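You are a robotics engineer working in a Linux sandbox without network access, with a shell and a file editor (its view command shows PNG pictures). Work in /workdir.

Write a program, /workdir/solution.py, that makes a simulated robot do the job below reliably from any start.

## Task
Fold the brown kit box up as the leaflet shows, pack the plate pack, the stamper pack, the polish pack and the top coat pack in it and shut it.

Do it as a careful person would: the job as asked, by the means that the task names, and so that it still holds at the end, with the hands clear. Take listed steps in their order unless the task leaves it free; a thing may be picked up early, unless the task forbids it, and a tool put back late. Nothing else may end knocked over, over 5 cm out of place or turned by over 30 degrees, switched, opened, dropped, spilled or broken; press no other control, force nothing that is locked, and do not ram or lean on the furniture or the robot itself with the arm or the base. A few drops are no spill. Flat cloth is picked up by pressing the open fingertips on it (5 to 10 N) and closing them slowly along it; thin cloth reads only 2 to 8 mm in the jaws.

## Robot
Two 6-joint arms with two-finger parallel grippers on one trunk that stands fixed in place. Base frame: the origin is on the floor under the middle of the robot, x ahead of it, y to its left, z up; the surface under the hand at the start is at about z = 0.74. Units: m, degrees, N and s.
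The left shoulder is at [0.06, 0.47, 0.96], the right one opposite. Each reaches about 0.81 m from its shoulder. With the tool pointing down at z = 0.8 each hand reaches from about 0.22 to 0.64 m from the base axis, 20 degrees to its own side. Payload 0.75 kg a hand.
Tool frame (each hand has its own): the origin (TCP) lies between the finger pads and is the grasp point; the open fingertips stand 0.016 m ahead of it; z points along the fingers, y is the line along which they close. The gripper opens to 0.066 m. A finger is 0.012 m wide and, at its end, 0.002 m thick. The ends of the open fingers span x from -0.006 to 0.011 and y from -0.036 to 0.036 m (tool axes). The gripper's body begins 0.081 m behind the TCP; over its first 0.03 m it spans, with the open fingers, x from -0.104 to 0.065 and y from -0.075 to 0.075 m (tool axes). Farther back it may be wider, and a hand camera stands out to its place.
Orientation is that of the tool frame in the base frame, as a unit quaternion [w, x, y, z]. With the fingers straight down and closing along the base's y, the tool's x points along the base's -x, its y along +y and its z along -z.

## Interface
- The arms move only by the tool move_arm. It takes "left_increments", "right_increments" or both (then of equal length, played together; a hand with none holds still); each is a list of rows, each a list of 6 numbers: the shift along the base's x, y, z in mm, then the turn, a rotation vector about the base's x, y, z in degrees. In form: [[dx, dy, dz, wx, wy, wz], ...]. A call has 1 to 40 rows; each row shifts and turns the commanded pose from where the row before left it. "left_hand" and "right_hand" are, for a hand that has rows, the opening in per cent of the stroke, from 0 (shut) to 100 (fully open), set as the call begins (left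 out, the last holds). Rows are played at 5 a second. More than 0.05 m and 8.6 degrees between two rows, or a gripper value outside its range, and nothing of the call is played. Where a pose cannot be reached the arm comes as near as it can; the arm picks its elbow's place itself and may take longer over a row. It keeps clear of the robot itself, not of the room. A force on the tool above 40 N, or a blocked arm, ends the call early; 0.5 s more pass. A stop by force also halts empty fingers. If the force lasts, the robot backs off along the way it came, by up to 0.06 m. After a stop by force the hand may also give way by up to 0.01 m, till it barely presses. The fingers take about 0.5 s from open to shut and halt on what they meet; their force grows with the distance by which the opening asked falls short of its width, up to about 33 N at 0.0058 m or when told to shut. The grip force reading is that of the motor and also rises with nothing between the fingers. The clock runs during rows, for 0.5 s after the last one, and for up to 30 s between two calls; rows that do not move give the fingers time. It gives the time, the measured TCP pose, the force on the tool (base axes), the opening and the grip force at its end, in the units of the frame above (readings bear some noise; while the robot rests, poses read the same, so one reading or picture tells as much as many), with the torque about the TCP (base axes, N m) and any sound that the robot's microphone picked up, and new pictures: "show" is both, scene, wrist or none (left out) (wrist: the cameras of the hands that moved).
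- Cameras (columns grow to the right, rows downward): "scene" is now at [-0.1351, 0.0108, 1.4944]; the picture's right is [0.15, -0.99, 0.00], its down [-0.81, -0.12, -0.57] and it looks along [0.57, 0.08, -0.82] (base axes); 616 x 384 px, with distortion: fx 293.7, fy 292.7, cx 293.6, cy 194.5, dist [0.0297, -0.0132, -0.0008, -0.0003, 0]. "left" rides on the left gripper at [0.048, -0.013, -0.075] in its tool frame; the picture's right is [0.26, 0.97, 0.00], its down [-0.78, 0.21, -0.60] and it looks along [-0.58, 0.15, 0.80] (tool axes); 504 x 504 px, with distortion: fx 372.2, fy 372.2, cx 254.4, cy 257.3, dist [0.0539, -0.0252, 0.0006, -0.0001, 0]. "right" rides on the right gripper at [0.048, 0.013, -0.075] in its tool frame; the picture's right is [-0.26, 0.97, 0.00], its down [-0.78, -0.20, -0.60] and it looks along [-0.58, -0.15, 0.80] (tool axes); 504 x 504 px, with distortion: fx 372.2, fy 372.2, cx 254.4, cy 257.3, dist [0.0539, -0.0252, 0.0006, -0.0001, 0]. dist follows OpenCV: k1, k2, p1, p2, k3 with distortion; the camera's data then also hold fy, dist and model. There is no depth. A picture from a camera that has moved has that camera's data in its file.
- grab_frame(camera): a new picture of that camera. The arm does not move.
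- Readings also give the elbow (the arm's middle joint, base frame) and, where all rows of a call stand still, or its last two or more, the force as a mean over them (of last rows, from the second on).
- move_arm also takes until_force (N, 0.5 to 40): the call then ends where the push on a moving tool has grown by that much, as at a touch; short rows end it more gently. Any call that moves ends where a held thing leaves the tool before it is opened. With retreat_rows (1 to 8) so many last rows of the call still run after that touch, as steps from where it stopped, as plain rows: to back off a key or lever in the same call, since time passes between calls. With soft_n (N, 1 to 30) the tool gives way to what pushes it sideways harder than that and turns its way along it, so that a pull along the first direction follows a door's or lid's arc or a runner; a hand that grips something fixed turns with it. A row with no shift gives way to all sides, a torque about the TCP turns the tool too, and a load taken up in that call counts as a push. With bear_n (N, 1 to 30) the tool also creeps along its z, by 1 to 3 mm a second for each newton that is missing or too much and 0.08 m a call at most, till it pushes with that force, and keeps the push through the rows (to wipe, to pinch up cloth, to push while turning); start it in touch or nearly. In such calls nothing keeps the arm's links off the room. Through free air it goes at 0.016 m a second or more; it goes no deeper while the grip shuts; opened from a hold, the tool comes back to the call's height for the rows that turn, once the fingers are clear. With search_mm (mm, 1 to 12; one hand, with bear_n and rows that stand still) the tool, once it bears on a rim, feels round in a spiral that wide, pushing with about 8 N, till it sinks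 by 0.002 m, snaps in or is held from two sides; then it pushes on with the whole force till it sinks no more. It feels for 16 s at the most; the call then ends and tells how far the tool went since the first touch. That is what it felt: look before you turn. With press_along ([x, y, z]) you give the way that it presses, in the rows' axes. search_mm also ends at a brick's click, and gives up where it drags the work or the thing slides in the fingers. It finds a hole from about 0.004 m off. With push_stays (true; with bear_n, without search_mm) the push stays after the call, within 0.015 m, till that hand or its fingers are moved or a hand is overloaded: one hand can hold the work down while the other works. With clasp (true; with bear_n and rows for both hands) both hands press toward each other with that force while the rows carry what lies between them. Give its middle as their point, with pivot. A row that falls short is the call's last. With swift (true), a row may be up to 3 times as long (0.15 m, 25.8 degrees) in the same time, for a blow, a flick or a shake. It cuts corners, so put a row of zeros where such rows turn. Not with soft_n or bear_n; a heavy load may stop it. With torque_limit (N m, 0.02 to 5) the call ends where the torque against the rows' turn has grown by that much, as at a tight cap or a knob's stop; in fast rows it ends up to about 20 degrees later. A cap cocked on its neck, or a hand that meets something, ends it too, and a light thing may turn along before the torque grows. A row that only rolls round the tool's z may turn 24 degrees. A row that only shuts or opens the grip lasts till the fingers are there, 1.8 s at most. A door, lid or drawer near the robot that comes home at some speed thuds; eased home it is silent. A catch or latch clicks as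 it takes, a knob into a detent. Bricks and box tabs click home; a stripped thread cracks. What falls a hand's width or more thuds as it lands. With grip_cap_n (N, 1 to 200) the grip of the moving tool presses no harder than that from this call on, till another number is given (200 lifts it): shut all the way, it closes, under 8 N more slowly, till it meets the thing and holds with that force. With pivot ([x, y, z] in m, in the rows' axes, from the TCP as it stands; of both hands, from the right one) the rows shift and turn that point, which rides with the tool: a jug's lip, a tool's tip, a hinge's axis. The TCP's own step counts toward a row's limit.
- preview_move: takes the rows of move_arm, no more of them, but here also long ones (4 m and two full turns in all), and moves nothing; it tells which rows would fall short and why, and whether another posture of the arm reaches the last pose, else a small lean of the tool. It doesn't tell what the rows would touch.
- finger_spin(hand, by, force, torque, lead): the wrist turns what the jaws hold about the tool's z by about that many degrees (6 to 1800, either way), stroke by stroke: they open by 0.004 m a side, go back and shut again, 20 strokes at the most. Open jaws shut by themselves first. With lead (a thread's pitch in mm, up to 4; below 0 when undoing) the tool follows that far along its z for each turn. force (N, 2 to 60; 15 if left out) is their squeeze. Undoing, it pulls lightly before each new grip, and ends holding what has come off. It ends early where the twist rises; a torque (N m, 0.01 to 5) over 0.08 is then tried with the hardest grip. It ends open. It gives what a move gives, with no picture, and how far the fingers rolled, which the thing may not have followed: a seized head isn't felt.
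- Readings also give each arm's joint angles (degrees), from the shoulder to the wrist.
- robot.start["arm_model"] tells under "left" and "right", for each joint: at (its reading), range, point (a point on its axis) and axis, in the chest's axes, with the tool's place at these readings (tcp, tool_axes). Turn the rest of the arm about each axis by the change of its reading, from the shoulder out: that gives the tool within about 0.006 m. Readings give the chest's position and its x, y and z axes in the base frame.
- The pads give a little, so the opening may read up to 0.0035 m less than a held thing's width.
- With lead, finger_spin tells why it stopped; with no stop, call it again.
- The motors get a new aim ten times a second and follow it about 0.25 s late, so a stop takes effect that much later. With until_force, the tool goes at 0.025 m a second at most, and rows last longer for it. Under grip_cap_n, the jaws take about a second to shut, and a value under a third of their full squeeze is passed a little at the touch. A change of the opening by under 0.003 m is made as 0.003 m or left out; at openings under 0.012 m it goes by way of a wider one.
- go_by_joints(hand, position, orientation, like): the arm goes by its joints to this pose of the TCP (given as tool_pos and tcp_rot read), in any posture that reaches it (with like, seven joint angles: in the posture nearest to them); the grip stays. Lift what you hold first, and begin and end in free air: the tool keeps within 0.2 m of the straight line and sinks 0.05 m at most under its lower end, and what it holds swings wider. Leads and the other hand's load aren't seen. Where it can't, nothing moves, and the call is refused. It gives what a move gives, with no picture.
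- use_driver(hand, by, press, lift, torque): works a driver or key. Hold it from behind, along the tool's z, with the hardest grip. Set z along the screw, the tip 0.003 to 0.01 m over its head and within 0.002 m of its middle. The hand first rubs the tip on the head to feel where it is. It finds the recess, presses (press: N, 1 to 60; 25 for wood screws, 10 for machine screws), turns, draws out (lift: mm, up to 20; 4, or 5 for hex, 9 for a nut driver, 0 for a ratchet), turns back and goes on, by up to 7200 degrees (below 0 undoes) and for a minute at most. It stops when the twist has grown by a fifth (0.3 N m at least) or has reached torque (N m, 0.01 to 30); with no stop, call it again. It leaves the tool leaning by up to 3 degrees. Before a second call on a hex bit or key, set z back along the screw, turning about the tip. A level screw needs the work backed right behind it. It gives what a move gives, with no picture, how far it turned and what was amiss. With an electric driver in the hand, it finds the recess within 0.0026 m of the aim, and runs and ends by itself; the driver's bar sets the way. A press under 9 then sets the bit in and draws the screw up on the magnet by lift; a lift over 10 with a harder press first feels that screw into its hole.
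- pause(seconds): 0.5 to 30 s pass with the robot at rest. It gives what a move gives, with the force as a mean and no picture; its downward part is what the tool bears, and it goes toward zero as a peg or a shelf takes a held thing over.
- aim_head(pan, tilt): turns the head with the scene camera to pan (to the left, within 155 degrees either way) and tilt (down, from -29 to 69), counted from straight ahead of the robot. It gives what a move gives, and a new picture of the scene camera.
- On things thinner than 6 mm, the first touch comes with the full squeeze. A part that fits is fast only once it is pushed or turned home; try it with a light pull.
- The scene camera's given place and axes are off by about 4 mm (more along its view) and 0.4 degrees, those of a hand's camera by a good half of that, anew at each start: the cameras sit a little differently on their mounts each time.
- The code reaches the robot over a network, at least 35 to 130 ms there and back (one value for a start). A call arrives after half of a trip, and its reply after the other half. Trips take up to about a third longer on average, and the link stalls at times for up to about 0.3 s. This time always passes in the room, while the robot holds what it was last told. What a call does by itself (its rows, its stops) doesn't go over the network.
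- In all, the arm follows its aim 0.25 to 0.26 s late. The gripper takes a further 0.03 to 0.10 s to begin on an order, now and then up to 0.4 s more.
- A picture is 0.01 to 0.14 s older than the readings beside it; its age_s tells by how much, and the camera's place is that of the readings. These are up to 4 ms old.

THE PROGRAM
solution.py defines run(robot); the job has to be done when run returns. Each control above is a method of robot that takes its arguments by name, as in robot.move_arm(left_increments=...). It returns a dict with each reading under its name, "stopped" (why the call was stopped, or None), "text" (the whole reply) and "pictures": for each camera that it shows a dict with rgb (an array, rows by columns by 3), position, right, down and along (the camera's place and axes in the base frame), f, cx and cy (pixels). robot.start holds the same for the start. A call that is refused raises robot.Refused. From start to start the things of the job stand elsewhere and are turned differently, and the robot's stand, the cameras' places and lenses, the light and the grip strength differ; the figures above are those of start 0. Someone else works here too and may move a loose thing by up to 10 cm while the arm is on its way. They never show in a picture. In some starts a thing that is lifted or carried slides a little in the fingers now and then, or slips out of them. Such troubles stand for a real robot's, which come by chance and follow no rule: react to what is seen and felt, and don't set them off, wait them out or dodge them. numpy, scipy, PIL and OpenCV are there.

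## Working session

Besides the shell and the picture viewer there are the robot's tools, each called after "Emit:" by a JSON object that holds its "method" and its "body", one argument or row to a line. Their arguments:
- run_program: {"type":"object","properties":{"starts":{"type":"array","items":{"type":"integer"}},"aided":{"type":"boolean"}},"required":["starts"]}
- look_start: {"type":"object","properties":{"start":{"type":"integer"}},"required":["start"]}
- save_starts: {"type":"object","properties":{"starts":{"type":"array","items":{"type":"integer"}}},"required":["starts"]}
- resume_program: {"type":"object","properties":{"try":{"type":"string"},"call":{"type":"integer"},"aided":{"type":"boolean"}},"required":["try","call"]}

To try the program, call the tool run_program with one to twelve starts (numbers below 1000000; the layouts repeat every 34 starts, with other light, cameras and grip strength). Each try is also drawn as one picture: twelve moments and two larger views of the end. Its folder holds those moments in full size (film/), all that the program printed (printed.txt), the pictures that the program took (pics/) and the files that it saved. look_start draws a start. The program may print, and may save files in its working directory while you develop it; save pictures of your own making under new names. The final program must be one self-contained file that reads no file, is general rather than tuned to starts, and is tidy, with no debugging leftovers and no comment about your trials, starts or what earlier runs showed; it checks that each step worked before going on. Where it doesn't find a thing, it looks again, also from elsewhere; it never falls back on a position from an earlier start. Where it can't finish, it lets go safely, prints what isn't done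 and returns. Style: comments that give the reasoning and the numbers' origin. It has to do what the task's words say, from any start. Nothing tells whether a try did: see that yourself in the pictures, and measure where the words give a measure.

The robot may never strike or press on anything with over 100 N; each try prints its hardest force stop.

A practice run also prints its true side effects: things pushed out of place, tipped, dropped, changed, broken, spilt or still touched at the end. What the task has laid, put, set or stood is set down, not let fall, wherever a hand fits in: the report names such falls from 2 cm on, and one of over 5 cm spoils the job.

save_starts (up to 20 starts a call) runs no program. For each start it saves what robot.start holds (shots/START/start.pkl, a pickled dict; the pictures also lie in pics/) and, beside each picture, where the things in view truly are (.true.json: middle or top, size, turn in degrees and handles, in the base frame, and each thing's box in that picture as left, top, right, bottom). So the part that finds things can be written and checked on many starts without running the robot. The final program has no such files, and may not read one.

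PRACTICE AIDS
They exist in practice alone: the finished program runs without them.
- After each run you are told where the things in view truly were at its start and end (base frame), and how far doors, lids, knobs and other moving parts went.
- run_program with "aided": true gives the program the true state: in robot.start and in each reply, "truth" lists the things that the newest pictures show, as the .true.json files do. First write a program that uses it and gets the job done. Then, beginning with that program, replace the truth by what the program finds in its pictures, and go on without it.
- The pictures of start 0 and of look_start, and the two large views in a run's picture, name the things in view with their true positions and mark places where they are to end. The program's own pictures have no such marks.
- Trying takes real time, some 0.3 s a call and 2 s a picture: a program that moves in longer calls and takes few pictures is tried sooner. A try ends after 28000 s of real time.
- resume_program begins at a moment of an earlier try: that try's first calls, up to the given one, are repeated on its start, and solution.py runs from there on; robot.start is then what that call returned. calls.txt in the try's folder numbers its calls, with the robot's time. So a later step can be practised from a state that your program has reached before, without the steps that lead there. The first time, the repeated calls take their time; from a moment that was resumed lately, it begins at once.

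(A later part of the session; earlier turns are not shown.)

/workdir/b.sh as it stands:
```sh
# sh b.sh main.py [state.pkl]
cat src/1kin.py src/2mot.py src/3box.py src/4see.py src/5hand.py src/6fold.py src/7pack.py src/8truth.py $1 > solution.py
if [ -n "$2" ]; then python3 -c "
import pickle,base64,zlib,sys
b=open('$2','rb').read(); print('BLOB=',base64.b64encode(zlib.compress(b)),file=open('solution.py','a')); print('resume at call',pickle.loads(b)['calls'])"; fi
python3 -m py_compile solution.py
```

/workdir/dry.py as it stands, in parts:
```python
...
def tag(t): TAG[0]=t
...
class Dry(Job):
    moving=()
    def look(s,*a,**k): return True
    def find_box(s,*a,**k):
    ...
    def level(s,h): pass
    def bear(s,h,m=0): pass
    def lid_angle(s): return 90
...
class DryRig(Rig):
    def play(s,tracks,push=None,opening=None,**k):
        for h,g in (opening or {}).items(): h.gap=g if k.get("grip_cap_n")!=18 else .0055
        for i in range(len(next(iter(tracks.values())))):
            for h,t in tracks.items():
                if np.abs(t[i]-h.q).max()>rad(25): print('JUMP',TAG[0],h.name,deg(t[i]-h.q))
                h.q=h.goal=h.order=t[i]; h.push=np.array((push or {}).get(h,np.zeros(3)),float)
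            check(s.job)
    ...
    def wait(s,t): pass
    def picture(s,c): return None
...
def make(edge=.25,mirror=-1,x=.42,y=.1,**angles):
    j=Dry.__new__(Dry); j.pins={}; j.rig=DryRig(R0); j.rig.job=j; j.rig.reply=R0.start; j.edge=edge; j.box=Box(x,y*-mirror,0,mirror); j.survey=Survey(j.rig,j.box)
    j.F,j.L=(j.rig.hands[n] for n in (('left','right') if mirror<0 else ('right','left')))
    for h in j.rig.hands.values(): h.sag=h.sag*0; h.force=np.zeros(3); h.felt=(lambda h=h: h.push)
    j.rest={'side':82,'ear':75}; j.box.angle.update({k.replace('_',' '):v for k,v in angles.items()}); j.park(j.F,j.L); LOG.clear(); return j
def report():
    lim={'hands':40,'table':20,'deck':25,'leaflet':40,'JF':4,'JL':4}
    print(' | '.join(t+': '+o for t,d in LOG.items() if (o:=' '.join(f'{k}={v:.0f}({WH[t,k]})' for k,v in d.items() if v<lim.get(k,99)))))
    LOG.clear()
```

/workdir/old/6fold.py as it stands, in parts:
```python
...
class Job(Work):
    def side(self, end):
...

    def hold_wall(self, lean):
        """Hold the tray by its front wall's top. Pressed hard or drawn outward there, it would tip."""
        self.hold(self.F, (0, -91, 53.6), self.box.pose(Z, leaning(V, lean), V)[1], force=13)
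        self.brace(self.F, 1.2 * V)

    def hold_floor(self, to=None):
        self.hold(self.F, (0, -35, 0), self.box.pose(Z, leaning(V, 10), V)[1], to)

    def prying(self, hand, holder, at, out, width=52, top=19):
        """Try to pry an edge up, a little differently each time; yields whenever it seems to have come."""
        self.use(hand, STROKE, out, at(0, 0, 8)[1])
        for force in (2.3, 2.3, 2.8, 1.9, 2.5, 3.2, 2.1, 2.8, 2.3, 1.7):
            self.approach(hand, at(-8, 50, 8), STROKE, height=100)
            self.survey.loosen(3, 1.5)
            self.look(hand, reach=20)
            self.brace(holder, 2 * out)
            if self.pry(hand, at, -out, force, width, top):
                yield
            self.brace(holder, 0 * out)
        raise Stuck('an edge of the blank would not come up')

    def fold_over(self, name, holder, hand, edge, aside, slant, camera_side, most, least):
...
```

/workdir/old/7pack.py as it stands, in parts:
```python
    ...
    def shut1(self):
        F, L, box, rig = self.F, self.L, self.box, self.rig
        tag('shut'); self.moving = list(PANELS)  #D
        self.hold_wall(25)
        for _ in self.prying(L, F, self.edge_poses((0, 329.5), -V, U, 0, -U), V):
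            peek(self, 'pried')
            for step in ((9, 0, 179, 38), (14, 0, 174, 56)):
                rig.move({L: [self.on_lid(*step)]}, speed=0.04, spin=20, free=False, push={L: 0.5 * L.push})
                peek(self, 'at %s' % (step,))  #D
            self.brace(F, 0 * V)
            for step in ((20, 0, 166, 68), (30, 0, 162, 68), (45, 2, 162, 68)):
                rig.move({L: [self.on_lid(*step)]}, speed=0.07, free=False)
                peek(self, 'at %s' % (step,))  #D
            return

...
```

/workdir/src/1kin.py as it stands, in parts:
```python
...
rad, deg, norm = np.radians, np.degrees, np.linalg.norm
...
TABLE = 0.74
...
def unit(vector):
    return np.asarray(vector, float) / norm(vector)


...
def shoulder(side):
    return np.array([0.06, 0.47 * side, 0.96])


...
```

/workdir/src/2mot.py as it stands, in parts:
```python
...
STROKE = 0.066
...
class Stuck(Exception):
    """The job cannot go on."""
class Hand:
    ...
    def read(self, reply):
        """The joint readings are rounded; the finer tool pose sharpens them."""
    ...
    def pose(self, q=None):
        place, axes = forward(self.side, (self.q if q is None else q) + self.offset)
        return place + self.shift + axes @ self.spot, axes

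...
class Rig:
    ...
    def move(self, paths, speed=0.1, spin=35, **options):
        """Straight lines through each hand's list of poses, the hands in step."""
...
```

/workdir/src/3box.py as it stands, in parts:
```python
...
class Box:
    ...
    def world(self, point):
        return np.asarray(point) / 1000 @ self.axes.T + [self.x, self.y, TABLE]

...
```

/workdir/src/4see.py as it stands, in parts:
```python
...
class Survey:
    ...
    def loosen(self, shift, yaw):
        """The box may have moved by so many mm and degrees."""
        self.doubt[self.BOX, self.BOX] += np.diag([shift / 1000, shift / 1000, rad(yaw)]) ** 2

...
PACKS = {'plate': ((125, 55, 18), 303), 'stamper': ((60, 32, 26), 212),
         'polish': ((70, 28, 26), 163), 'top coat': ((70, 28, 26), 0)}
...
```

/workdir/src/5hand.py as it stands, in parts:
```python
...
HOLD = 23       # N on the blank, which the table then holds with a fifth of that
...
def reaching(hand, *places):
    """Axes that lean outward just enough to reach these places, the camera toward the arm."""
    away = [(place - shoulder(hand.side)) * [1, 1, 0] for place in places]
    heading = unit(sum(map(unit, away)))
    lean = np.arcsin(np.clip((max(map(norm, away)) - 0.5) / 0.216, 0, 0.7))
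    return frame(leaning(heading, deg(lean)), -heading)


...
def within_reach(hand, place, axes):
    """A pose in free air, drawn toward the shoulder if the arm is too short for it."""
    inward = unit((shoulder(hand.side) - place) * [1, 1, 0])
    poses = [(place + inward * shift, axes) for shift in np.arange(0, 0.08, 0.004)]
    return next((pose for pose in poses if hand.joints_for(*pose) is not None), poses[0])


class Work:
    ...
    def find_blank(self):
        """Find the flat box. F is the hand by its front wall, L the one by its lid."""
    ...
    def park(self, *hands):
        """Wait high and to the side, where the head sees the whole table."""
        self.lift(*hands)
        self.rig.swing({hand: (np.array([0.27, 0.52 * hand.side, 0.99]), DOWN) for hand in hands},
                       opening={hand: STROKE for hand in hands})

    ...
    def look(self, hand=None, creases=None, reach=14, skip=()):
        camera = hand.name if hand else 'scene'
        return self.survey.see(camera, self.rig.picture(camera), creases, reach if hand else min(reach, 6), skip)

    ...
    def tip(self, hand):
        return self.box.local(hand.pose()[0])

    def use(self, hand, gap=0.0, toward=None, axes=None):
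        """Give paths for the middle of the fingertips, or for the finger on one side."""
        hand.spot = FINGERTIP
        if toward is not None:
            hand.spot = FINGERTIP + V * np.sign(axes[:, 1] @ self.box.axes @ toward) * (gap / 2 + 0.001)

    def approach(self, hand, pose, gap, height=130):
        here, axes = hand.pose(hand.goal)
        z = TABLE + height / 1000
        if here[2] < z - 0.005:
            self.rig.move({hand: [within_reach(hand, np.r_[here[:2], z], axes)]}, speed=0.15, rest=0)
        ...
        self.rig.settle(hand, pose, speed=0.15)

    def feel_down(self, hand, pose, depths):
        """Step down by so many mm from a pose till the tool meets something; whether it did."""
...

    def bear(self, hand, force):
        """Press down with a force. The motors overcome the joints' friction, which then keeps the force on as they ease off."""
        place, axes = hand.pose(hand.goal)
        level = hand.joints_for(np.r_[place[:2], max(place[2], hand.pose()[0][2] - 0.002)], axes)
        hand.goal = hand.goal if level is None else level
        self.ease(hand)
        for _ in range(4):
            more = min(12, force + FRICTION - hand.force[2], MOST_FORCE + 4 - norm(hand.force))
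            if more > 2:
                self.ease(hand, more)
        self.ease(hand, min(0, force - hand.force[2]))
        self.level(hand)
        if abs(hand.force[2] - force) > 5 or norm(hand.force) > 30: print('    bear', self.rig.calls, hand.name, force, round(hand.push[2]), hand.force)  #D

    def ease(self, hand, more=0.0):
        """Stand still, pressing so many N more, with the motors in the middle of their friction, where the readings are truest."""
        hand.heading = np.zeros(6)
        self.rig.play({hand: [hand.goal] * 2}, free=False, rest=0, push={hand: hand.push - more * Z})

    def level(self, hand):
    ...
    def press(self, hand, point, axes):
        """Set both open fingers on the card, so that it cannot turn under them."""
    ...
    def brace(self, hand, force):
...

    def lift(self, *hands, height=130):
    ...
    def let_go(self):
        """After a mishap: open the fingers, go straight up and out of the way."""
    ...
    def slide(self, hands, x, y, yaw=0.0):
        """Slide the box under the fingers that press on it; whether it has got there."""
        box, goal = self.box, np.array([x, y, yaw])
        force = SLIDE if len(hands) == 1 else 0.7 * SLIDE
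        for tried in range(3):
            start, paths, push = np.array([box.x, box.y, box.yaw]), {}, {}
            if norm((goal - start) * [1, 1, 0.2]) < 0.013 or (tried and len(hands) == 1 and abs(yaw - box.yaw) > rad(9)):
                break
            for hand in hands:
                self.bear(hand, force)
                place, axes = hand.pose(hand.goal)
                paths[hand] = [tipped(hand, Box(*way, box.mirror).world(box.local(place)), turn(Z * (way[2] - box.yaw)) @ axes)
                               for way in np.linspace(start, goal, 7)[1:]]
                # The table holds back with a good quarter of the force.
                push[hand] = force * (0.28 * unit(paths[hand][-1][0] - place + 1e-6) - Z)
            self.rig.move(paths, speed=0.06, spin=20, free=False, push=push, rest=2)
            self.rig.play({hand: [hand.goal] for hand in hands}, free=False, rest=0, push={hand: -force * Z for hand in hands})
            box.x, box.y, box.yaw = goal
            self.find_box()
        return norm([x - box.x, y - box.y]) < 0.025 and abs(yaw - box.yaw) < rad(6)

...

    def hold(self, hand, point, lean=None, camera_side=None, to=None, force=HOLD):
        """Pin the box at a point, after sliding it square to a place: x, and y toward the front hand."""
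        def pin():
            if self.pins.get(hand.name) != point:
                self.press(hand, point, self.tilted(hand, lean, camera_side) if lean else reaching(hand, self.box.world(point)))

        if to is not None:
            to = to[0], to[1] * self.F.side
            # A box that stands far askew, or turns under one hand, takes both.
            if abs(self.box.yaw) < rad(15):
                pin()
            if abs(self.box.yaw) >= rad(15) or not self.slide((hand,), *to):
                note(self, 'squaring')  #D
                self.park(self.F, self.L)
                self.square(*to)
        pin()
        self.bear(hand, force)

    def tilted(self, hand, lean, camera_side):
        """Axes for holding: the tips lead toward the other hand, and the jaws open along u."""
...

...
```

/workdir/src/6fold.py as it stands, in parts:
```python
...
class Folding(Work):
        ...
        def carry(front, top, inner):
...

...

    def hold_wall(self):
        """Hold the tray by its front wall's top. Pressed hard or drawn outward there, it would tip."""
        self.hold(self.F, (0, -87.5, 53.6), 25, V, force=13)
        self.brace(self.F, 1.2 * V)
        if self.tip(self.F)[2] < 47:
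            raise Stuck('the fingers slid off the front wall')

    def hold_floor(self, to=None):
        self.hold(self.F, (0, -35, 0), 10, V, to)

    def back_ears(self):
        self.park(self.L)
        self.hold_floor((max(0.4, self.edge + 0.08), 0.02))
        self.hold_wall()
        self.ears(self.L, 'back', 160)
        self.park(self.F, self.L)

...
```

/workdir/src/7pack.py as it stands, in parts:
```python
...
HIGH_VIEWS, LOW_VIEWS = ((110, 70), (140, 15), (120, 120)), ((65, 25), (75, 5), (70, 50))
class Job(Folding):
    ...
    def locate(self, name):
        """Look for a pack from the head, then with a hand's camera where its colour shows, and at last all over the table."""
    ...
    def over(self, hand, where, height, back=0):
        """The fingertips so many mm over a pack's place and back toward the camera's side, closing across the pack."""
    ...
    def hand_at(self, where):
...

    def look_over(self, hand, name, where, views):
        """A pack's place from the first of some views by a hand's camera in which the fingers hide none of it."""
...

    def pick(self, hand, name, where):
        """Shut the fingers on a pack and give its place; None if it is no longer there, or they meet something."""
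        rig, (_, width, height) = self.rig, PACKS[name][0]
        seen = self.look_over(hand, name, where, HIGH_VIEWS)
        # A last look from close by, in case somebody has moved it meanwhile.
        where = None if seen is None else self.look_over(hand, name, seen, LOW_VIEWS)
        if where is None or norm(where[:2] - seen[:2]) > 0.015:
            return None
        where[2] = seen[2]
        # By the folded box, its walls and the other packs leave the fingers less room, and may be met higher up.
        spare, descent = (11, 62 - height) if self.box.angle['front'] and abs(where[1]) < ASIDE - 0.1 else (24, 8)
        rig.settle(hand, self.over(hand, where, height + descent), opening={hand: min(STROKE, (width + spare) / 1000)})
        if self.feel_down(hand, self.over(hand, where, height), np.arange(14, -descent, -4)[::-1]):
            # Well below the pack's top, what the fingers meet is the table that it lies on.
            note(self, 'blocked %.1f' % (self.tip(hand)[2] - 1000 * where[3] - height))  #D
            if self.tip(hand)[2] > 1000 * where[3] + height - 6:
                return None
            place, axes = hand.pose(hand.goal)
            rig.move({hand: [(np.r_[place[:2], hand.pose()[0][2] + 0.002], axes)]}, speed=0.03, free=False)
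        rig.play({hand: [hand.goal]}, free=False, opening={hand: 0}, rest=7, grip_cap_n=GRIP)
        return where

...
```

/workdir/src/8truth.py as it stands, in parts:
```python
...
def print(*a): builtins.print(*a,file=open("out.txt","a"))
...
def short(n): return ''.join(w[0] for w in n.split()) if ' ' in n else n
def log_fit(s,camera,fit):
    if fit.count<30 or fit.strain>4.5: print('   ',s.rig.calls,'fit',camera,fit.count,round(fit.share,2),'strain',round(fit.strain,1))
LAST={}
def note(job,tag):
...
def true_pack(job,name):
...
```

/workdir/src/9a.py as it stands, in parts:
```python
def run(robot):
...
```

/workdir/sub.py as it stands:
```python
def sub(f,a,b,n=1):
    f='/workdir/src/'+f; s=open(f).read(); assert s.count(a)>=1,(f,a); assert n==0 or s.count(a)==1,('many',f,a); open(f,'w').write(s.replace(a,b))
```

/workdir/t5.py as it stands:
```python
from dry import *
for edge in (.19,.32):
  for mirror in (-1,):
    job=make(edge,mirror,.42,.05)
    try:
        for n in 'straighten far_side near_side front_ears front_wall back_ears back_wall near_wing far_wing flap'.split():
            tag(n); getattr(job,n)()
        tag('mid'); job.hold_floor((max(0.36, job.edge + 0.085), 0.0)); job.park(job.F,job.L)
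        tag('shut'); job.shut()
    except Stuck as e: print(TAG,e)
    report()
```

```bash
cd /workdir && cat > p3.py <<'E'
from sub import sub
sub('5hand.py','''    def bear(self, hand, force):
        """Press down with a force. The motors overcome the joints' friction, which then keeps the force on as they ease off."""
''','''    def bear(self, hand, force, way=-Z):
        """Press down with a force. The motors overcome the joints' friction, which then keeps the force on as they ease off."""
''')
sub('5hand.py','''                self.ease(hand, more)
        self.ease(hand, min(0, force - hand.force[2]))
''','''                self.ease(hand, more * way)
        self.ease(hand, min(0, force - hand.force[2]) * way)
''')
sub('5hand.py','''    def ease(self, hand, more=0.0):
        """Stand still, pressing so many N more, with the motors in the middle of their friction, where the readings are truest."""
        hand.heading = np.zeros(6)
        self.rig.play({hand: [hand.goal] * 2}, free=False, rest=0, push={hand: hand.push - more * Z})
''','''    def ease(self, hand, more=np.zeros(3)):
        """Stand still, pushing so much more, with the motors in the middle of their friction, where the readings are truest."""
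        hand.heading = np.zeros(6)
        self.rig.play({hand: [hand.goal] * 2}, free=False, rest=0, push={hand: hand.push + self.box.axes @ more})
''')
sub('5hand.py','to=None, force=HOLD):','to=None):')
sub('5hand.py','''        pin()
        self.bear(hand, force)
''','''        pin()
        self.bear(hand, HOLD)
''')
sub('6fold.py','''    def hold_wall(self):
        """Hold the tray by its front wall's top. Pressed hard or drawn outward there, it would tip."""
        self.hold(self.F, (0, -87.5, 53.6), 25, V, force=13)
        self.brace(self.F, 1.2 * V)
        if self.tip(self.F)[2] < 47:
            raise Stuck('the fingers slid off the front wall')
''','''    def hold_wall(self, lean):
        """Hold the tray by its front wall's top, which is only 6 mm wide and so takes a look from close by.

        The tray tips outward if it is pressed hard there, or not a little inward, or by the fingers' flanks.
        """
        F = self.F
        for v in (-89.5, -92, -87):
            self.lift(F, height=30)
            self.use(F)
            self.approach(F, (self.box.world((0, v, 110)), self.tilted(F, lean, V)), STROKE)
            self.survey.loosen(3, 1.5)
            was = self.box.y  #D
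            fit = self.look(F, {'front': 0.3}, reach=20)  #D
            self.press(F, (0, v, 53.6), self.tilted(F, lean, V))
            z = self.tip(F)[2]  #D
            self.bear(F, 13, 0.1 * V - Z)
            self.rig.picture(F.name); note(self, 'WALL %s dv %.1f z %.1f %.1f' % (fit and fit.count, 1000 * (self.box.y - was) * self.box.mirror, z, self.tip(F)[2]))  #D
            if self.tip(F)[2] > 50.5:
                return
        raise Stuck('the fingers slide off the front wall')
''')
sub('6fold.py','''        self.hold_wall()
''','''        self.hold_wall(25)
''')
sub('7pack.py','''        self.hold_wall()
''','''        # Leaning far back, the hand is 15 mm clear of the flap as that swings over.
        self.hold_wall(33)
''')
sub('7pack.py','''    def pick(self, hand, name, where):
''','''    def draw_near(self, hand, name, where):
        """Slide a pack toward the shoulder under the shut fingertips, till the hand can point straight down at it."""
        place = np.r_[where[:2], TABLE + where[3] + PACKS[name][0][2] / 1000]
        place, axes = within_reach(hand, place, reaching(hand, place))
        self.approach(hand, within_reach(hand, place + 0.025 * Z, axes), 0, height=80)
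        if self.feel_down(hand, (place, axes), np.arange(-9, 13, 3)):
            place, inward = hand.pose(hand.goal)[0], (shoulder(hand.side) - place) * [1, 1, 0]
            self.rig.move({hand: [(place + inward - 0.53 * unit(inward), axes)]}, speed=0.05, free=False, push={hand: -3 * Z})

    def pick(self, hand, name, where):
''')
sub('7pack.py','''        where[2] = seen[2]
''','''        where[2] = seen[2]
        # Far out the hand has to lean. Across the pack, that may bring one finger to the table before the other is 5 mm down its side.
        _, across, along = self.over(hand, where, 0)[1][2]
        if abs(across) * (width + 12) > height - 8 or along > -np.cos(rad(30)):
            note(self, 'drawing near')  #D
            self.draw_near(hand, name, where)
            return None
''')
E
python3 p3.py
cat > src/9h.py <<'E'
def run(robot):
    job = Job(robot)
    job.find_blank()
    for name in PACKS:
        try:
            where = job.locate(name); hand = job.hand_at(where)
            if name != 'stamper':
                away = unit(np.r_[0.66, 0.0] + [0, -0.1*hand.side*(name=='top coat')] )
                goal = np.r_[shoulder(hand.side)[:2] + away * (0.68 if name!='top coat' else 0.72) + [0, 0.12*hand.side*(name!='top coat')], rad(0), 0]
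                print(name, 'carry', job.carry(name, where, goal, 38))
                where = job.locate(name)
            where = job.look_over(hand, name, where, HIGH_VIEWS)
            where = job.look_over(hand, name, where, LOW_VIEWS)
            a = true_pack(job, name); c = job.rig.calls
            job.draw_near(hand, name, where); job.park(hand); job.rig.picture('scene'); job.rig.wait(.5)
            w = job.locate(name)
            print(c, name, a, '->', true_pack(job, name), 'dist', round(norm(where[:2]-shoulder(hand.side)[:2]),3), round(norm(w[:2]-shoulder(hand.side)[:2]),3))
        except Stuck as e:
            print('STUCK', name, e); job.let_go()
E
python3 t5.py | tr '|' '\n' | grep -E "shut|back_ears|cannot|JUMP" | cut -c1-260; sh b.sh src/9h.py
```

```text
Traceback (most recent call last):
  File "/workdir/t5.py", line 7, in <module>
    tag(n); getattr(job,n)()
            ~~~~~~~~~~~~~~^^
  File "<string>", line 1443, in back_ears
  File "<string>", line 1431, in hold_wall
TypeError: Dry.bear() takes from 2 to 3 positional arguments but 4 were given
```

```bash
cd /workdir && sed -i 's/def bear(s,h,m=0): pass/def bear(s,*a): pass/; s/def look(s,\*a,\*\*k): return True/def look(s,*a,**k): return None/' dry.py && python3 t5.py | tr '|' '\n' | grep -E "shut|back_ears|cannot|JUMP" | cut -c1-260
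```

```text
 back_ears: hands=29(ears/back_ears) F:top=1(press/hold_wall) F:inner=1(press/hold_wall) F:front=2(press/hold_wall) F:far front ear=7(press/hold_wall) F:near front ear=7(press/hold_wall) 
 shut: table=15(raise_lid/shut) F:front=2(press/hold_wall) F:top=1(press/hold_wall) F:inner=1(press/hold_wall) F:far front ear=7(press/hold_wall) F:near front ear=7(press/hold_wall)
 back_ears: hands=29(ears/back_ears) F:top=1(press/hold_wall) F:inner=1(press/hold_wall) F:front=2(press/hold_wall) F:far front ear=7(press/hold_wall) F:near front ear=7(press/hold_wall) 
 shut: table=15(raise_lid/shut) F:front=2(press/hold_wall) F:top=1(press/hold_wall) F:inner=1(press/hold_wall) F:far front ear=7(press/hold_wall) F:near front ear=7(press/hold_wall)
```

Emit:
{"method": "run_program", "body": {
  "starts": [184,192,193],
  "aided": true
}}

```text
start 184: the program ran to its end; ended at 280 s after 209 calls; force stops 0; side effects: none; picture: runs/081_start184/film.png
truly, at the start (base frame, m): brown kit box middle [0.462, 0.004, 0.741], turned 165.0 degrees; plate pack middle [0.538, -0.447, 0.749], turned 25.0 degrees; brown kit box inside top [0.462, 0.003, 0.742], turned 165.0 degrees; stamper pack middle [0.681, -0.359, 0.753], turned 118.0 degrees; polish pack middle [0.456, 0.306, 0.753], turned -178.0 degrees; top coat pack middle [0.439, 0.413, 0.753], turned 157.0 degrees; brown kit box lid middle [0.399, -0.225, 0.741], turned to 0.0 degrees (shut 90.0, open 0.0); brown kit box right lid wing middle [0.294, -0.2, 0.741], turned to 0.0 degrees (shut 90.0, open 0.0); brown kit box back wall middle [0.43, -0.112, 0.741], turned to -0.0 degrees (shut 90.0, open 0.0); brown kit box right back ear middle [0.318, -0.08, 0.741], turned to 0.0 degrees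 (shut 90.0, open 0.0); brown kit box lid flap middle [0.369, -0.334, 0.741], turned to 0.0 degrees (shut 90.0, open 0.0); brown kit box left lid wing middle [0.503, -0.257, 0.741], turned to 0.0 degrees (shut 90.0, open 0.0); brown kit box right front ear middle [0.382, 0.152, 0.741], turned to -0.0 degrees (shut 90.0, open 0.0); brown kit box right side middle [0.349, 0.035, 0.741], turned to 0.0 degrees (shut 90.0, open 0.0); brown kit box left back ear middle [0.543, -0.142, 0.741], turned to 0.0 degrees (shut 90.0, open 0.0); brown kit box front wall middle [0.494, 0.121, 0.741], turned to -0.0 degrees (shut 90.0, open 0.0)
truly, at the end (base frame, m): brown kit box middle [0.462, 0.004, 0.741], turned 165.0 degrees; plate pack middle [0.735, -0.581, 0.749], turned 0.0 degrees; brown kit box inside top [0.462, 0.003, 0.742], turned 165.0 degrees; stamper pack middle [0.681, -0.359, 0.753], turned 118.0 degrees; polish pack middle [0.734, 0.595, 0.753], turned 179.0 degrees; top coat pack middle [0.765, 0.363, 0.753], turned -180.0 degrees; brown kit box lid flap middle [0.369, -0.334, 0.741], turned to 0.0 degrees (shut 90.0, open 0.0); brown kit box right lid wing middle [0.294, -0.2, 0.741], turned to 0.0 degrees (shut 90.0, open 0.0); brown kit box lid middle [0.399, -0.225, 0.741], turned to 0.0 degrees (shut 90.0, open 0.0); brown kit box left lid wing middle [0.503, -0.257, 0.741], turned to 0.0 degrees (shut 90.0, open 0.0)
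truly, parts that move: brown kit box lid turns from 90 (shut) to 0 (open) degrees: 0 at the start, 0 to 0 on the way, 0 at the end; brown kit box right lid wing turns from 90 (shut) to 0 (open) degrees: 0 at the start, 0 to 0 on the way, 0 at the end; brown kit box back wall turns from 90 (shut) to 0 (open) degrees: -0 at the start, -0 to -0 on the way, -0 at the end; brown kit box right back ear turns from 90 (shut) to 0 (open) degrees: 0 at the start, 0 to 0 on the way, 0 at the end; brown kit box lid flap turns from 90 (shut) to 0 (open) degrees: 0 at the start, 0 to 0 on the way, 0 at the end; brown kit box left lid wing turns from 90 (shut) to 0 (open) degrees: 0 at the start, 0 to 0 on the way, 0 at the end; brown kit box right front ear turns from 90 (shut) to 0 (open) degrees: -0 at the start, -0 to -0 on the way, -0 at the end; brown kit box right side turns from 90 (shut) to 0 (open) degrees: 0 at the start, 0 to 0 on the way, 0 at the end

start 192: the program ran to its end; ended at 335 s after 252 calls; force stops 0; side effects: none; picture: runs/081_start192/film.png
truly, at the start (base frame, m): brown kit box middle [0.425, -0.06, 0.741], turned 151.0 degrees; plate pack middle [0.365, -0.5, 0.749], turned -156.0 degrees; brown kit box inside top [0.424, -0.061, 0.742], turned 151.0 degrees; stamper pack middle [0.599, -0.454, 0.753], turned -65.0 degrees; polish pack middle [0.419, 0.319, 0.753], turned -55.0 degrees; top coat pack middle [0.328, 0.411, 0.753], turned -3.0 degrees; brown kit box back wall middle [0.367, -0.166, 0.741], turned to -0.0 degrees (shut 90.0, open 0.0); brown kit box lid middle [0.311, -0.269, 0.741], turned to -0.0 degrees (shut 90.0, open 0.0); brown kit box left back ear middle [0.47, -0.221, 0.741], turned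 to 0.0 degrees (shut 90.0, open 0.0); brown kit box right front ear middle [0.381, 0.103, 0.741], turned to -0.0 degrees (shut 90.0, open 0.0); brown kit box left lid wing middle [0.404, -0.324, 0.741], turned to 0.0 degrees (shut 90.0, open 0.0); brown kit box right side middle [0.322, -0.004, 0.741], turned to 0.0 degrees (shut 90.0, open 0.0); brown kit box right back ear middle [0.265, -0.109, 0.741], turned to 0.0 degrees (shut 90.0, open 0.0); brown kit box right lid wing middle [0.214, -0.22, 0.741], turned to 0.0 degrees (shut 90.0, open 0.0); brown kit box front wall middle [0.483, 0.046, 0.741], turned to -0.0 degrees (shut 90.0, open 0.0); brown kit box wall top middle [0.496, 0.071, 0.741], turned to -0.0 degrees (shut 90.0, open 0.0)
truly, at the end (base frame, m): brown kit box middle [0.425, -0.06, 0.741], turned 151.0 degrees; plate pack middle [0.737, -0.594, 0.749], turned 178.0 degrees; brown kit box inside top [0.424, -0.061, 0.742], turned 151.0 degrees; stamper pack middle [0.588, -0.455, 0.753], turned -65.0 degrees; polish pack middle [0.755, 0.59, 0.753], turned -3.0 degrees; top coat pack middle [0.79, 0.349, 0.753], turned 2.0 degrees; brown kit box lid flap middle [0.257, -0.368, 0.741], turned to 0.0 degrees (shut 90.0, open 0.0); brown kit box left lid wing middle [0.404, -0.324, 0.741], turned to 0.0 degrees (shut 90.0, open 0.0); brown kit box lid middle [0.311, -0.269, 0.741], turned to -0.0 degrees (shut 90.0, open 0.0); brown kit box right lid wing middle [0.214, -0.22, 0.741], turned to 0.0 degrees (shut 90.0, open 0.0)
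truly, parts that move: brown kit box back wall turns from 90 (shut) to 0 (open) degrees: -0 at the start, -0 to -0 on the way, -0 at the end; brown kit box lid turns from 90 (shut) to 0 (open) degrees: -0 at the start, -0 to -0 on the way, -0 at the end; brown kit box left back ear turns from 90 (shut) to 0 (open) degrees: 0 at the start, 0 to 0 on the way, 0 at the end; brown kit box right front ear turns from 90 (shut) to 0 (open) degrees: -0 at the start, -0 to -0 on the way, -0 at the end; brown kit box left lid wing turns from 90 (shut) to 0 (open) degrees: 0 at the start, 0 to 0 on the way, 0 at the end; brown kit box right side turns from 90 (shut) to 0 (open) degrees: 0 at the start, 0 to 0 on the way, 0 at the end; brown kit box right back ear turns from 90 (shut) to 0 (open) degrees: 0 at the start, 0 to 0 on the way, 0 at the end; brown kit box right lid wing turns from 90 (shut) to 0 (open) degrees: 0 at the start, 0 to 0 on the way, 0 at the end

start 193: the program ran to its end; ended at 295 s after 218 calls; force stops 0; side effects: none; picture: runs/081_start193/film.png
truly, at the start (base frame, m): brown kit box middle [0.409, 0.01, 0.741], turned 162.0 degrees; plate pack middle [0.378, -0.379, 0.75], turned -121.0 degrees; brown kit box inside top [0.408, 0.008, 0.742], turned 162.0 degrees; stamper pack middle [0.558, -0.293, 0.753], turned -75.0 degrees; polish pack middle [0.342, 0.399, 0.753], turned 54.0 degrees; top coat pack middle [0.504, 0.335, 0.753], turned -125.0 degrees; brown kit box right front ear middle [0.335, 0.161, 0.741], turned to -0.0 degrees (shut 90.0, open 0.0); brown kit box right back ear middle [0.261, -0.069, 0.741], turned to 0.0 degrees (shut 90.0, open 0.0); brown kit box right lid wing middle [0.232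, -0.187, 0.741], turned to 0.0 degrees (shut 90.0, open 0.0); brown kit box back wall middle [0.372, -0.105, 0.741], turned to -0.0 degrees (shut 90.0, open 0.0); brown kit box lid middle [0.336, -0.217, 0.741], turned to -0.0 degrees (shut 90.0, open 0.0); brown kit box right side middle [0.297, 0.045, 0.741], turned to -0.0 degrees (shut 90.0, open 0.0); brown kit box front wall middle [0.446, 0.125, 0.741], turned to -0.0 degrees (shut 90.0, open 0.0); brown kit box wall top middle [0.454, 0.152, 0.741], turned to -0.0 degrees (shut 90.0, open 0.0); brown kit box inner wall middle [0.463, 0.178, 0.741], turned to -0.0 degrees (shut 90.0, open 0.0); brown kit box lid flap middle [0.301, -0.324, 0.741], turned to -0.0 degrees (shut 90.0, open 0.0)
truly, at the end (base frame, m): brown kit box middle [0.41, 0.01, 0.741], turned 162.0 degrees; plate pack middle [0.733, -0.59, 0.749], turned -180.0 degrees; brown kit box inside top [0.409, 0.008, 0.742], turned 162.0 degrees; stamper pack middle [0.556, -0.293, 0.753], turned -75.0 degrees; polish pack middle [0.744, 0.59, 0.753], turned 1.0 degrees; top coat pack middle [0.789, 0.358, 0.753], turned -178.0 degrees; brown kit box lid flap middle [0.303, -0.324, 0.741], turned to -0.0 degrees (shut 90.0, open 0.0); brown kit box lid middle [0.337, -0.217, 0.741], turned to 0.0 degrees (shut 90.0, open 0.0); brown kit box left lid wing middle [0.44, -0.253, 0.741], turned to 0.0 degrees (shut 90.0, open 0.0); brown kit box right lid wing middle [0.233, -0.188, 0.741], turned to -0.0 degrees (shut 90.0, open 0.0); brown kit box right front ear middle [0.335, 0.161, 0.741], turned to 0.0 degrees (shut 90.0, open 0.0)
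truly, parts that move: brown kit box right front ear turns from 90 (shut) to 0 (open) degrees: -0 at the start, -0 to -0 on the way, 0 at the end; brown kit box right back ear turns from 90 (shut) to 0 (open) degrees: 0 at the start, 0 to 0 on the way, -0 at the end; brown kit box right lid wing turns from 90 (shut) to 0 (open) degrees: 0 at the start, 0 to 0 on the way, -0 at the end; brown kit box back wall turns from 90 (shut) to 0 (open) degrees: -0 at the start, -0 to -0 on the way, -0 at the end; brown kit box lid turns from 90 (shut) to 0 (open) degrees: -0 at the start, -0 to -0 on the way, 0 at the end; brown kit box right side turns from 90 (shut) to 0 (open) degrees: -0 at the start, -0 to -0 on the way, -0 at the end; brown kit box front wall turns from 90 (shut) to 0 (open) degrees: -0 at the start, -0 to -0 on the way, 0 at the end; brown kit box wall top turns from 90 (shut) to 0 (open) degrees: -0 at the start, -0 to -0 on the way, -0 at the end
```

```bash
cd /workdir && for d in runs/081*; do echo $d; cut -c1-170 $d/out.txt; done
```

```text
runs/081_start184
plate carry True
STUCK plate the right hand cannot reach [ 0.6 -0.6  0.8]
STUCK stamper the right hand cannot reach [ 0.6 -0.4  0.8]
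polish carry True
STUCK polish the left hand cannot reach [0.6 0.6 0.8]
top coat carry True
STUCK top coat the left hand cannot reach [0.6 0.4 0.8]
runs/081_start192
plate carry True
STUCK plate the right hand cannot reach [ 0.6 -0.6  0.8]
104 stamper [ 174. -394.   12.] yaw -65 t0 -> [ 163. -395.   12.] yaw -65 t0 dist 0.543 0.525
polish carry True
STUCK polish the left hand cannot reach [0.6 0.6 0.8]
top coat carry True
STUCK top coat the left hand cannot reach [0.6 0.4 0.8]
runs/081_start193
plate carry True
STUCK plate the right hand cannot reach [ 0.7 -0.6  0.8]
91 stamper [ 148. -303.   12.] yaw -75 t0 -> [ 146. -303.   12.] yaw -75 t0 dist 0.534 0.53
polish carry True
STUCK polish the left hand cannot reach [0.6 0.6 0.8]
top coat carry True
STUCK top coat the left hand cannot reach [0.6 0.4 0.8]
```

```bash
cd /workdir && cat > p4.py <<'E'
from sub import sub
sub('7pack.py','''            place, inward = hand.pose(hand.goal)[0], (shoulder(hand.side) - place) * [1, 1, 0]
            self.rig.move({hand: [(place + inward - 0.53 * unit(inward), axes)]}, speed=0.05, free=False, push={hand: -3 * Z})
''','''            inward = (shoulder(hand.side) - place) * [1, 1, 0]
            goal = hand.pose(hand.goal)[0] + inward - 0.53 * unit(inward)
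            self.rig.move({hand: [(goal, reaching(hand, goal))]}, speed=0.05, free=False, push={hand: -3 * Z})
''')
E
python3 p4.py; cat > t32.py <<'E'
from dry import *
for x in (.64,.68,.72,.76,.79,.82):
  for y in (.25,.47,.62):
    j=make(.25,-1); h=j.rig.hands['left']; tag('%s %s'%(x,y))
    try: j.draw_near(h,'plate',np.array([x,y,0,0])); j.park(h)
    except Stuck as e: print(x,y,e)
    report()
E
python3 t32.py | grep . | cut -c1-100 | tr '\n' ';'; sh b.sh src/9h.py
```

```text
0.64 0.25: leaflet=22(draw_near);0.64 0.47: leaflet=3(draw_near);0.68 0.25 the left hand cannot reach [0.68  0.25  0.758];0.68 0.25: JF=0(approach/draw_near) leaflet=-2(approach/draw_near);0.68 0.47: leaflet=-6(draw_near);0.68 0.62: JF=2(draw_near);0.72 0.25: leaflet=-49(draw_near);0.72 0.47 the left hand cannot reach [0.72  0.47  0.758];0.72 0.47: JF=0(approach/draw_near) leaflet=-14(approach/draw_near);0.72 0.62: JF=1(draw_near);0.76 0.25: JF=1(draw_near) leaflet=-85(draw_near);0.76 0.47: leaflet=-60(draw_near);0.79 0.25: JF=0(draw_near) leaflet=-88(draw_near);0.79 0.47: JF=0(draw_near) leaflet=-90(draw_near);0.79 0.62: JF=1(draw_near);0.82 0.25: JF=0(draw_near) leaflet=-91(draw_near);0.82 0.47: JF=1(draw_near) leaflet=-88(draw_near);0.82 0.62: JF=0(draw_near);
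```

```bash
cd /workdir && python3 - <<'E'
s=open('src/7pack.py').read()
a=s.index("        place = np.r_[where[:2], TABLE + where[3] + PACKS[name][0][2] / 1000]"); b=s.index("    def pick(")
s=s[:a]+'''        origin, height = shoulder(hand.side)[:2], PACKS[name][0][2]
        away = where[:2] - origin
        start, *way = (np.r_[origin + unit(away) * far, np.arctan2(away[1], away[0]), where[3]]
                       for far in np.linspace(min(norm(away), 0.735), 0.53, 6))
        self.approach(hand, self.over(hand, start, height + 25), 0, height=80)
        if self.feel_down(hand, self.over(hand, start, height), np.arange(-9, 13, 3)):
            height = 1000 * (hand.pose(hand.goal)[0][2] - TABLE - where[3])
            self.rig.move({hand: [self.over(hand, place, height) for place in way]}, speed=0.05, free=False, push={hand: -3 * Z})

'''+s[b:]
open('src/7pack.py','w').write(s)
E
python3 t32.py | grep -o ".*cannot.*\|J.=.*" | cut -c1-100 | tr '\n' ';'; sh b.sh src/9h.py
```

```text
0.76 0.25 the left hand cannot reach [0.76  0.25  0.758];JF=2(approach/draw_near) leaflet=-82(approach/draw_near);0.79 0.25 the left hand cannot reach [0.764 0.258 0.758];JF=2(approach/draw_near) leaflet=-86(approach/draw_near);JF=0(draw_near) leaflet=-90(draw_near);0.79 0.62 the left hand cannot reach [0.78  0.618 0.758];JF=2(approach/draw_near);0.82 0.25 the left hand cannot reach [0.766 0.266 0.758];JF=2(approach/draw_near) leaflet=-88(approach/draw_near);0.82 0.47 the left hand cannot reach [0.795 0.47  0.758];JF=2(approach/draw_near) leaflet=-89(approach/draw_near);0.82 0.62 the left hand cannot reach [0.781 0.612 0.758];JF=2(approach/draw_near);
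```

Emit:
{"method": "run_program", "body": {
  "starts": [184,193],
  "aided": true
}}

```text
start 184: the program ran to its end; ended at 299 s after 221 calls; force stops 0; side effects: none; picture: runs/082_start184/film.png
truly, at the start (base frame, m): brown kit box middle [0.462, 0.004, 0.741], turned 165.0 degrees; plate pack middle [0.538, -0.447, 0.749], turned 25.0 degrees; brown kit box inside top [0.462, 0.003, 0.742], turned 165.0 degrees; stamper pack middle [0.681, -0.359, 0.753], turned 118.0 degrees; polish pack middle [0.456, 0.306, 0.753], turned -178.0 degrees; top coat pack middle [0.439, 0.413, 0.753], turned 157.0 degrees; brown kit box lid middle [0.399, -0.225, 0.741], turned to 0.0 degrees (shut 90.0, open 0.0); brown kit box right lid wing middle [0.294, -0.2, 0.741], turned to 0.0 degrees (shut 90.0, open 0.0); brown kit box back wall middle [0.43, -0.112, 0.741], turned to -0.0 degrees (shut 90.0, open 0.0); brown kit box right back ear middle [0.318, -0.08, 0.741], turned to 0.0 degrees (shut 90.0, open 0.0); brown kit box lid flap middle [0.369, -0.334, 0.741], turned to 0.0 degrees (shut 90.0, open 0.0); brown kit box left lid wing middle [0.503, -0.257, 0.741], turned to 0.0 degrees (shut 90.0, open 0.0); brown kit box right front ear middle [0.382, 0.152, 0.741], turned to -0.0 degrees (shut 90.0, open 0.0); brown kit box right side middle [0.349, 0.035, 0.741], turned to 0.0 degrees (shut 90.0, open 0.0); brown kit box left back ear middle [0.543, -0.142, 0.741], turned to 0.0 degrees (shut 90.0, open 0.0); brown kit box front wall middle [0.494, 0.121, 0.741], turned to -0.0 degrees (shut 90.0, open 0.0)
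truly, at the end (base frame, m): brown kit box middle [0.462, 0.004, 0.741], turned 165.0 degrees; plate pack middle [0.685, -0.571, 0.749], turned 1.0 degrees; brown kit box inside top [0.462, 0.003, 0.742], turned 165.0 degrees; stamper pack middle [0.587, -0.376, 0.753], turned 118.0 degrees; polish pack middle [0.569, 0.563, 0.753], turned 175.0 degrees; top coat pack middle [0.567, 0.392, 0.753], turned -180.0 degrees; brown kit box lid flap middle [0.369, -0.334, 0.741], turned to 0.0 degrees (shut 90.0, open 0.0); brown kit box right lid wing middle [0.294, -0.2, 0.741], turned to 0.0 degrees (shut 90.0, open 0.0); brown kit box lid middle [0.399, -0.225, 0.741], turned to 0.0 degrees (shut 90.0, open 0.0); brown kit box left lid wing middle [0.503, -0.257, 0.741], turned to 0.0 degrees (shut 90.0, open 0.0)
truly, parts that move: brown kit box lid turns from 90 (shut) to 0 (open) degrees: 0 at the start, 0 to 0 on the way, 0 at the end; brown kit box right lid wing turns from 90 (shut) to 0 (open) degrees: 0 at the start, 0 to 0 on the way, 0 at the end; brown kit box back wall turns from 90 (shut) to 0 (open) degrees: -0 at the start, -0 to -0 on the way, -0 at the end; brown kit box right back ear turns from 90 (shut) to 0 (open) degrees: 0 at the start, 0 to 0 on the way, 0 at the end; brown kit box lid flap turns from 90 (shut) to 0 (open) degrees: 0 at the start, 0 to 0 on the way, 0 at the end; brown kit box left lid wing turns from 90 (shut) to 0 (open) degrees: 0 at the start, 0 to 0 on the way, 0 at the end; brown kit box right front ear turns from 90 (shut) to 0 (open) degrees: -0 at the start, -0 to -0 on the way, -0 at the end; brown kit box right side turns from 90 (shut) to 0 (open) degrees: 0 at the start, 0 to 0 on the way, 0 at the end

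start 193: the program ran to its end; ended at 318 s after 232 calls; force stops 0; side effects: none; picture: runs/082_start193/film.png
truly, at the start (base frame, m): brown kit box middle [0.409, 0.01, 0.741], turned 162.0 degrees; plate pack middle [0.378, -0.379, 0.75], turned -121.0 degrees; brown kit box inside top [0.408, 0.008, 0.742], turned 162.0 degrees; stamper pack middle [0.558, -0.293, 0.753], turned -75.0 degrees; polish pack middle [0.342, 0.399, 0.753], turned 54.0 degrees; top coat pack middle [0.504, 0.335, 0.753], turned -125.0 degrees; brown kit box right front ear middle [0.335, 0.161, 0.741], turned to -0.0 degrees (shut 90.0, open 0.0); brown kit box right back ear middle [0.261, -0.069, 0.741], turned to 0.0 degrees (shut 90.0, open 0.0); brown kit box right lid wing middle [0.232, -0.187, 0.741], turned to 0.0 degrees (shut 90.0, open 0.0); brown kit box back wall middle [0.372, -0.105, 0.741], turned to -0.0 degrees (shut 90.0, open 0.0); brown kit box lid middle [0.336, -0.217, 0.741], turned to -0.0 degrees (shut 90.0, open 0.0); brown kit box right side middle [0.297, 0.045, 0.741], turned to -0.0 degrees (shut 90.0, open 0.0); brown kit box front wall middle [0.446, 0.125, 0.741], turned to -0.0 degrees (shut 90.0, open 0.0); brown kit box wall top middle [0.454, 0.152, 0.741], turned to -0.0 degrees (shut 90.0, open 0.0); brown kit box inner wall middle [0.463, 0.178, 0.741], turned to -0.0 degrees (shut 90.0, open 0.0); brown kit box lid flap middle [0.301, -0.324, 0.741], turned to -0.0 degrees (shut 90.0, open 0.0)
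truly, at the end (base frame, m): brown kit box middle [0.41, 0.009, 0.741], turned 162.0 degrees; plate pack middle [0.597, -0.566, 0.749], turned -179.0 degrees; brown kit box inside top [0.41, 0.008, 0.742], turned 162.0 degrees; stamper pack middle [0.556, -0.293, 0.753], turned -75.0 degrees; polish pack middle [0.733, 0.587, 0.753], turned -3.0 degrees; top coat pack middle [0.601, 0.386, 0.753], turned 180.0 degrees; brown kit box lid flap middle [0.303, -0.325, 0.741], turned to -0.0 degrees (shut 90.0, open 0.0); brown kit box lid middle [0.338, -0.217, 0.741], turned to 0.0 degrees (shut 90.0, open 0.0); brown kit box left lid wing middle [0.44, -0.254, 0.741], turned to 0.0 degrees (shut 90.0, open 0.0); brown kit box right lid wing middle [0.233, -0.188, 0.741], turned to -0.0 degrees (shut 90.0, open 0.0)
truly, parts that move: brown kit box right front ear turns from 90 (shut) to 0 (open) degrees: -0 at the start, -0 to -0 on the way, 0 at the end; brown kit box right back ear turns from 90 (shut) to 0 (open) degrees: 0 at the start, 0 to 0 on the way, -0 at the end; brown kit box right lid wing turns from 90 (shut) to 0 (open) degrees: 0 at the start, 0 to 0 on the way, -0 at the end; brown kit box back wall turns from 90 (shut) to 0 (open) degrees: -0 at the start, -0 to -0 on the way, -0 at the end; brown kit box lid turns from 90 (shut) to 0 (open) degrees: -0 at the start, -0 to -0 on the way, 0 at the end; brown kit box right side turns from 90 (shut) to 0 (open) degrees: -0 at the start, -0 to -0 on the way, -0 at the end; brown kit box front wall turns from 90 (shut) to 0 (open) degrees: -0 at the start, -0 to -0 on the way, 0 at the end; brown kit box wall top turns from 90 (shut) to 0 (open) degrees: -0 at the start, -0 to -0 on the way, 0 at the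 end
```

```bash
cd /workdir && for d in runs/082*; do echo $d; cut -c1-170 $d/out.txt; done
```

```text
runs/082_start184
plate carry True
75 plate [ 272. -582.    8.] yaw 1 t0 -> [ 223. -575.    8.] yaw 1 t0 dist 0.689 0.641
97 stamper [ 219. -363.   12.] yaw 118 t0 -> [ 125. -380.   12.] yaw 118 t0 dist 0.636 0.539
polish carry True
149 polish [280. 591.  12.] yaw 176 t0 -> [107. 559.  12.] yaw 175 t0 dist 0.706 0.52
top coat carry True
207 top coat [300. 359.  12.] yaw -180 t0 -> [105. 388.  12.] yaw -180 t0 dist 0.724 0.519
runs/082_start193
plate carry True
74 plate [ 324. -599.    8.] yaw -179 t0 -> [ 187. -575.    8.] yaw -179 t0 dist 0.693 0.552
99 stamper [ 148. -302.   12.] yaw -75 t0 -> [ 146. -302.   12.] yaw -75 t0 dist 0.533 0.53
polish carry True
151 polish [343. 581.  12.] yaw -3 t0 -> [323. 578.  12.] yaw -3 t0 dist 0.699 0.674
top coat carry True
217 top coat [363. 350.  12.] yaw -180 t0 -> [191. 377.  12.] yaw 180 t0 dist 0.72 0.542
```

```bash
cd /workdir && cat > p5.py <<'E'
from sub import sub
sub('7pack.py','min(norm(away), 0.735)','min(norm(away), 0.725)')
sub('7pack.py','push={hand: -3 * Z})','push={hand: -5 * Z})')
sub('6fold.py',"            fit = self.look(F, {'front': 0.3}, reach=20)  #D\n","            self.look(F, {'front': 0.3}, reach=20)\n")
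sub('6fold.py',"(fit and fit.count, ","(LAST['count'], ")
sub('8truth.py',"def log_fit(s,camera,fit):\n","def log_fit(s,camera,fit):\n    LAST['count']=fit.count\n")
E
python3 p5.py; python3 t32.py | grep -o ".*cannot.*" | cut -c1-100 | tr '\n' ';'; sh b.sh src/9a.py
```

```text
(no output)
```

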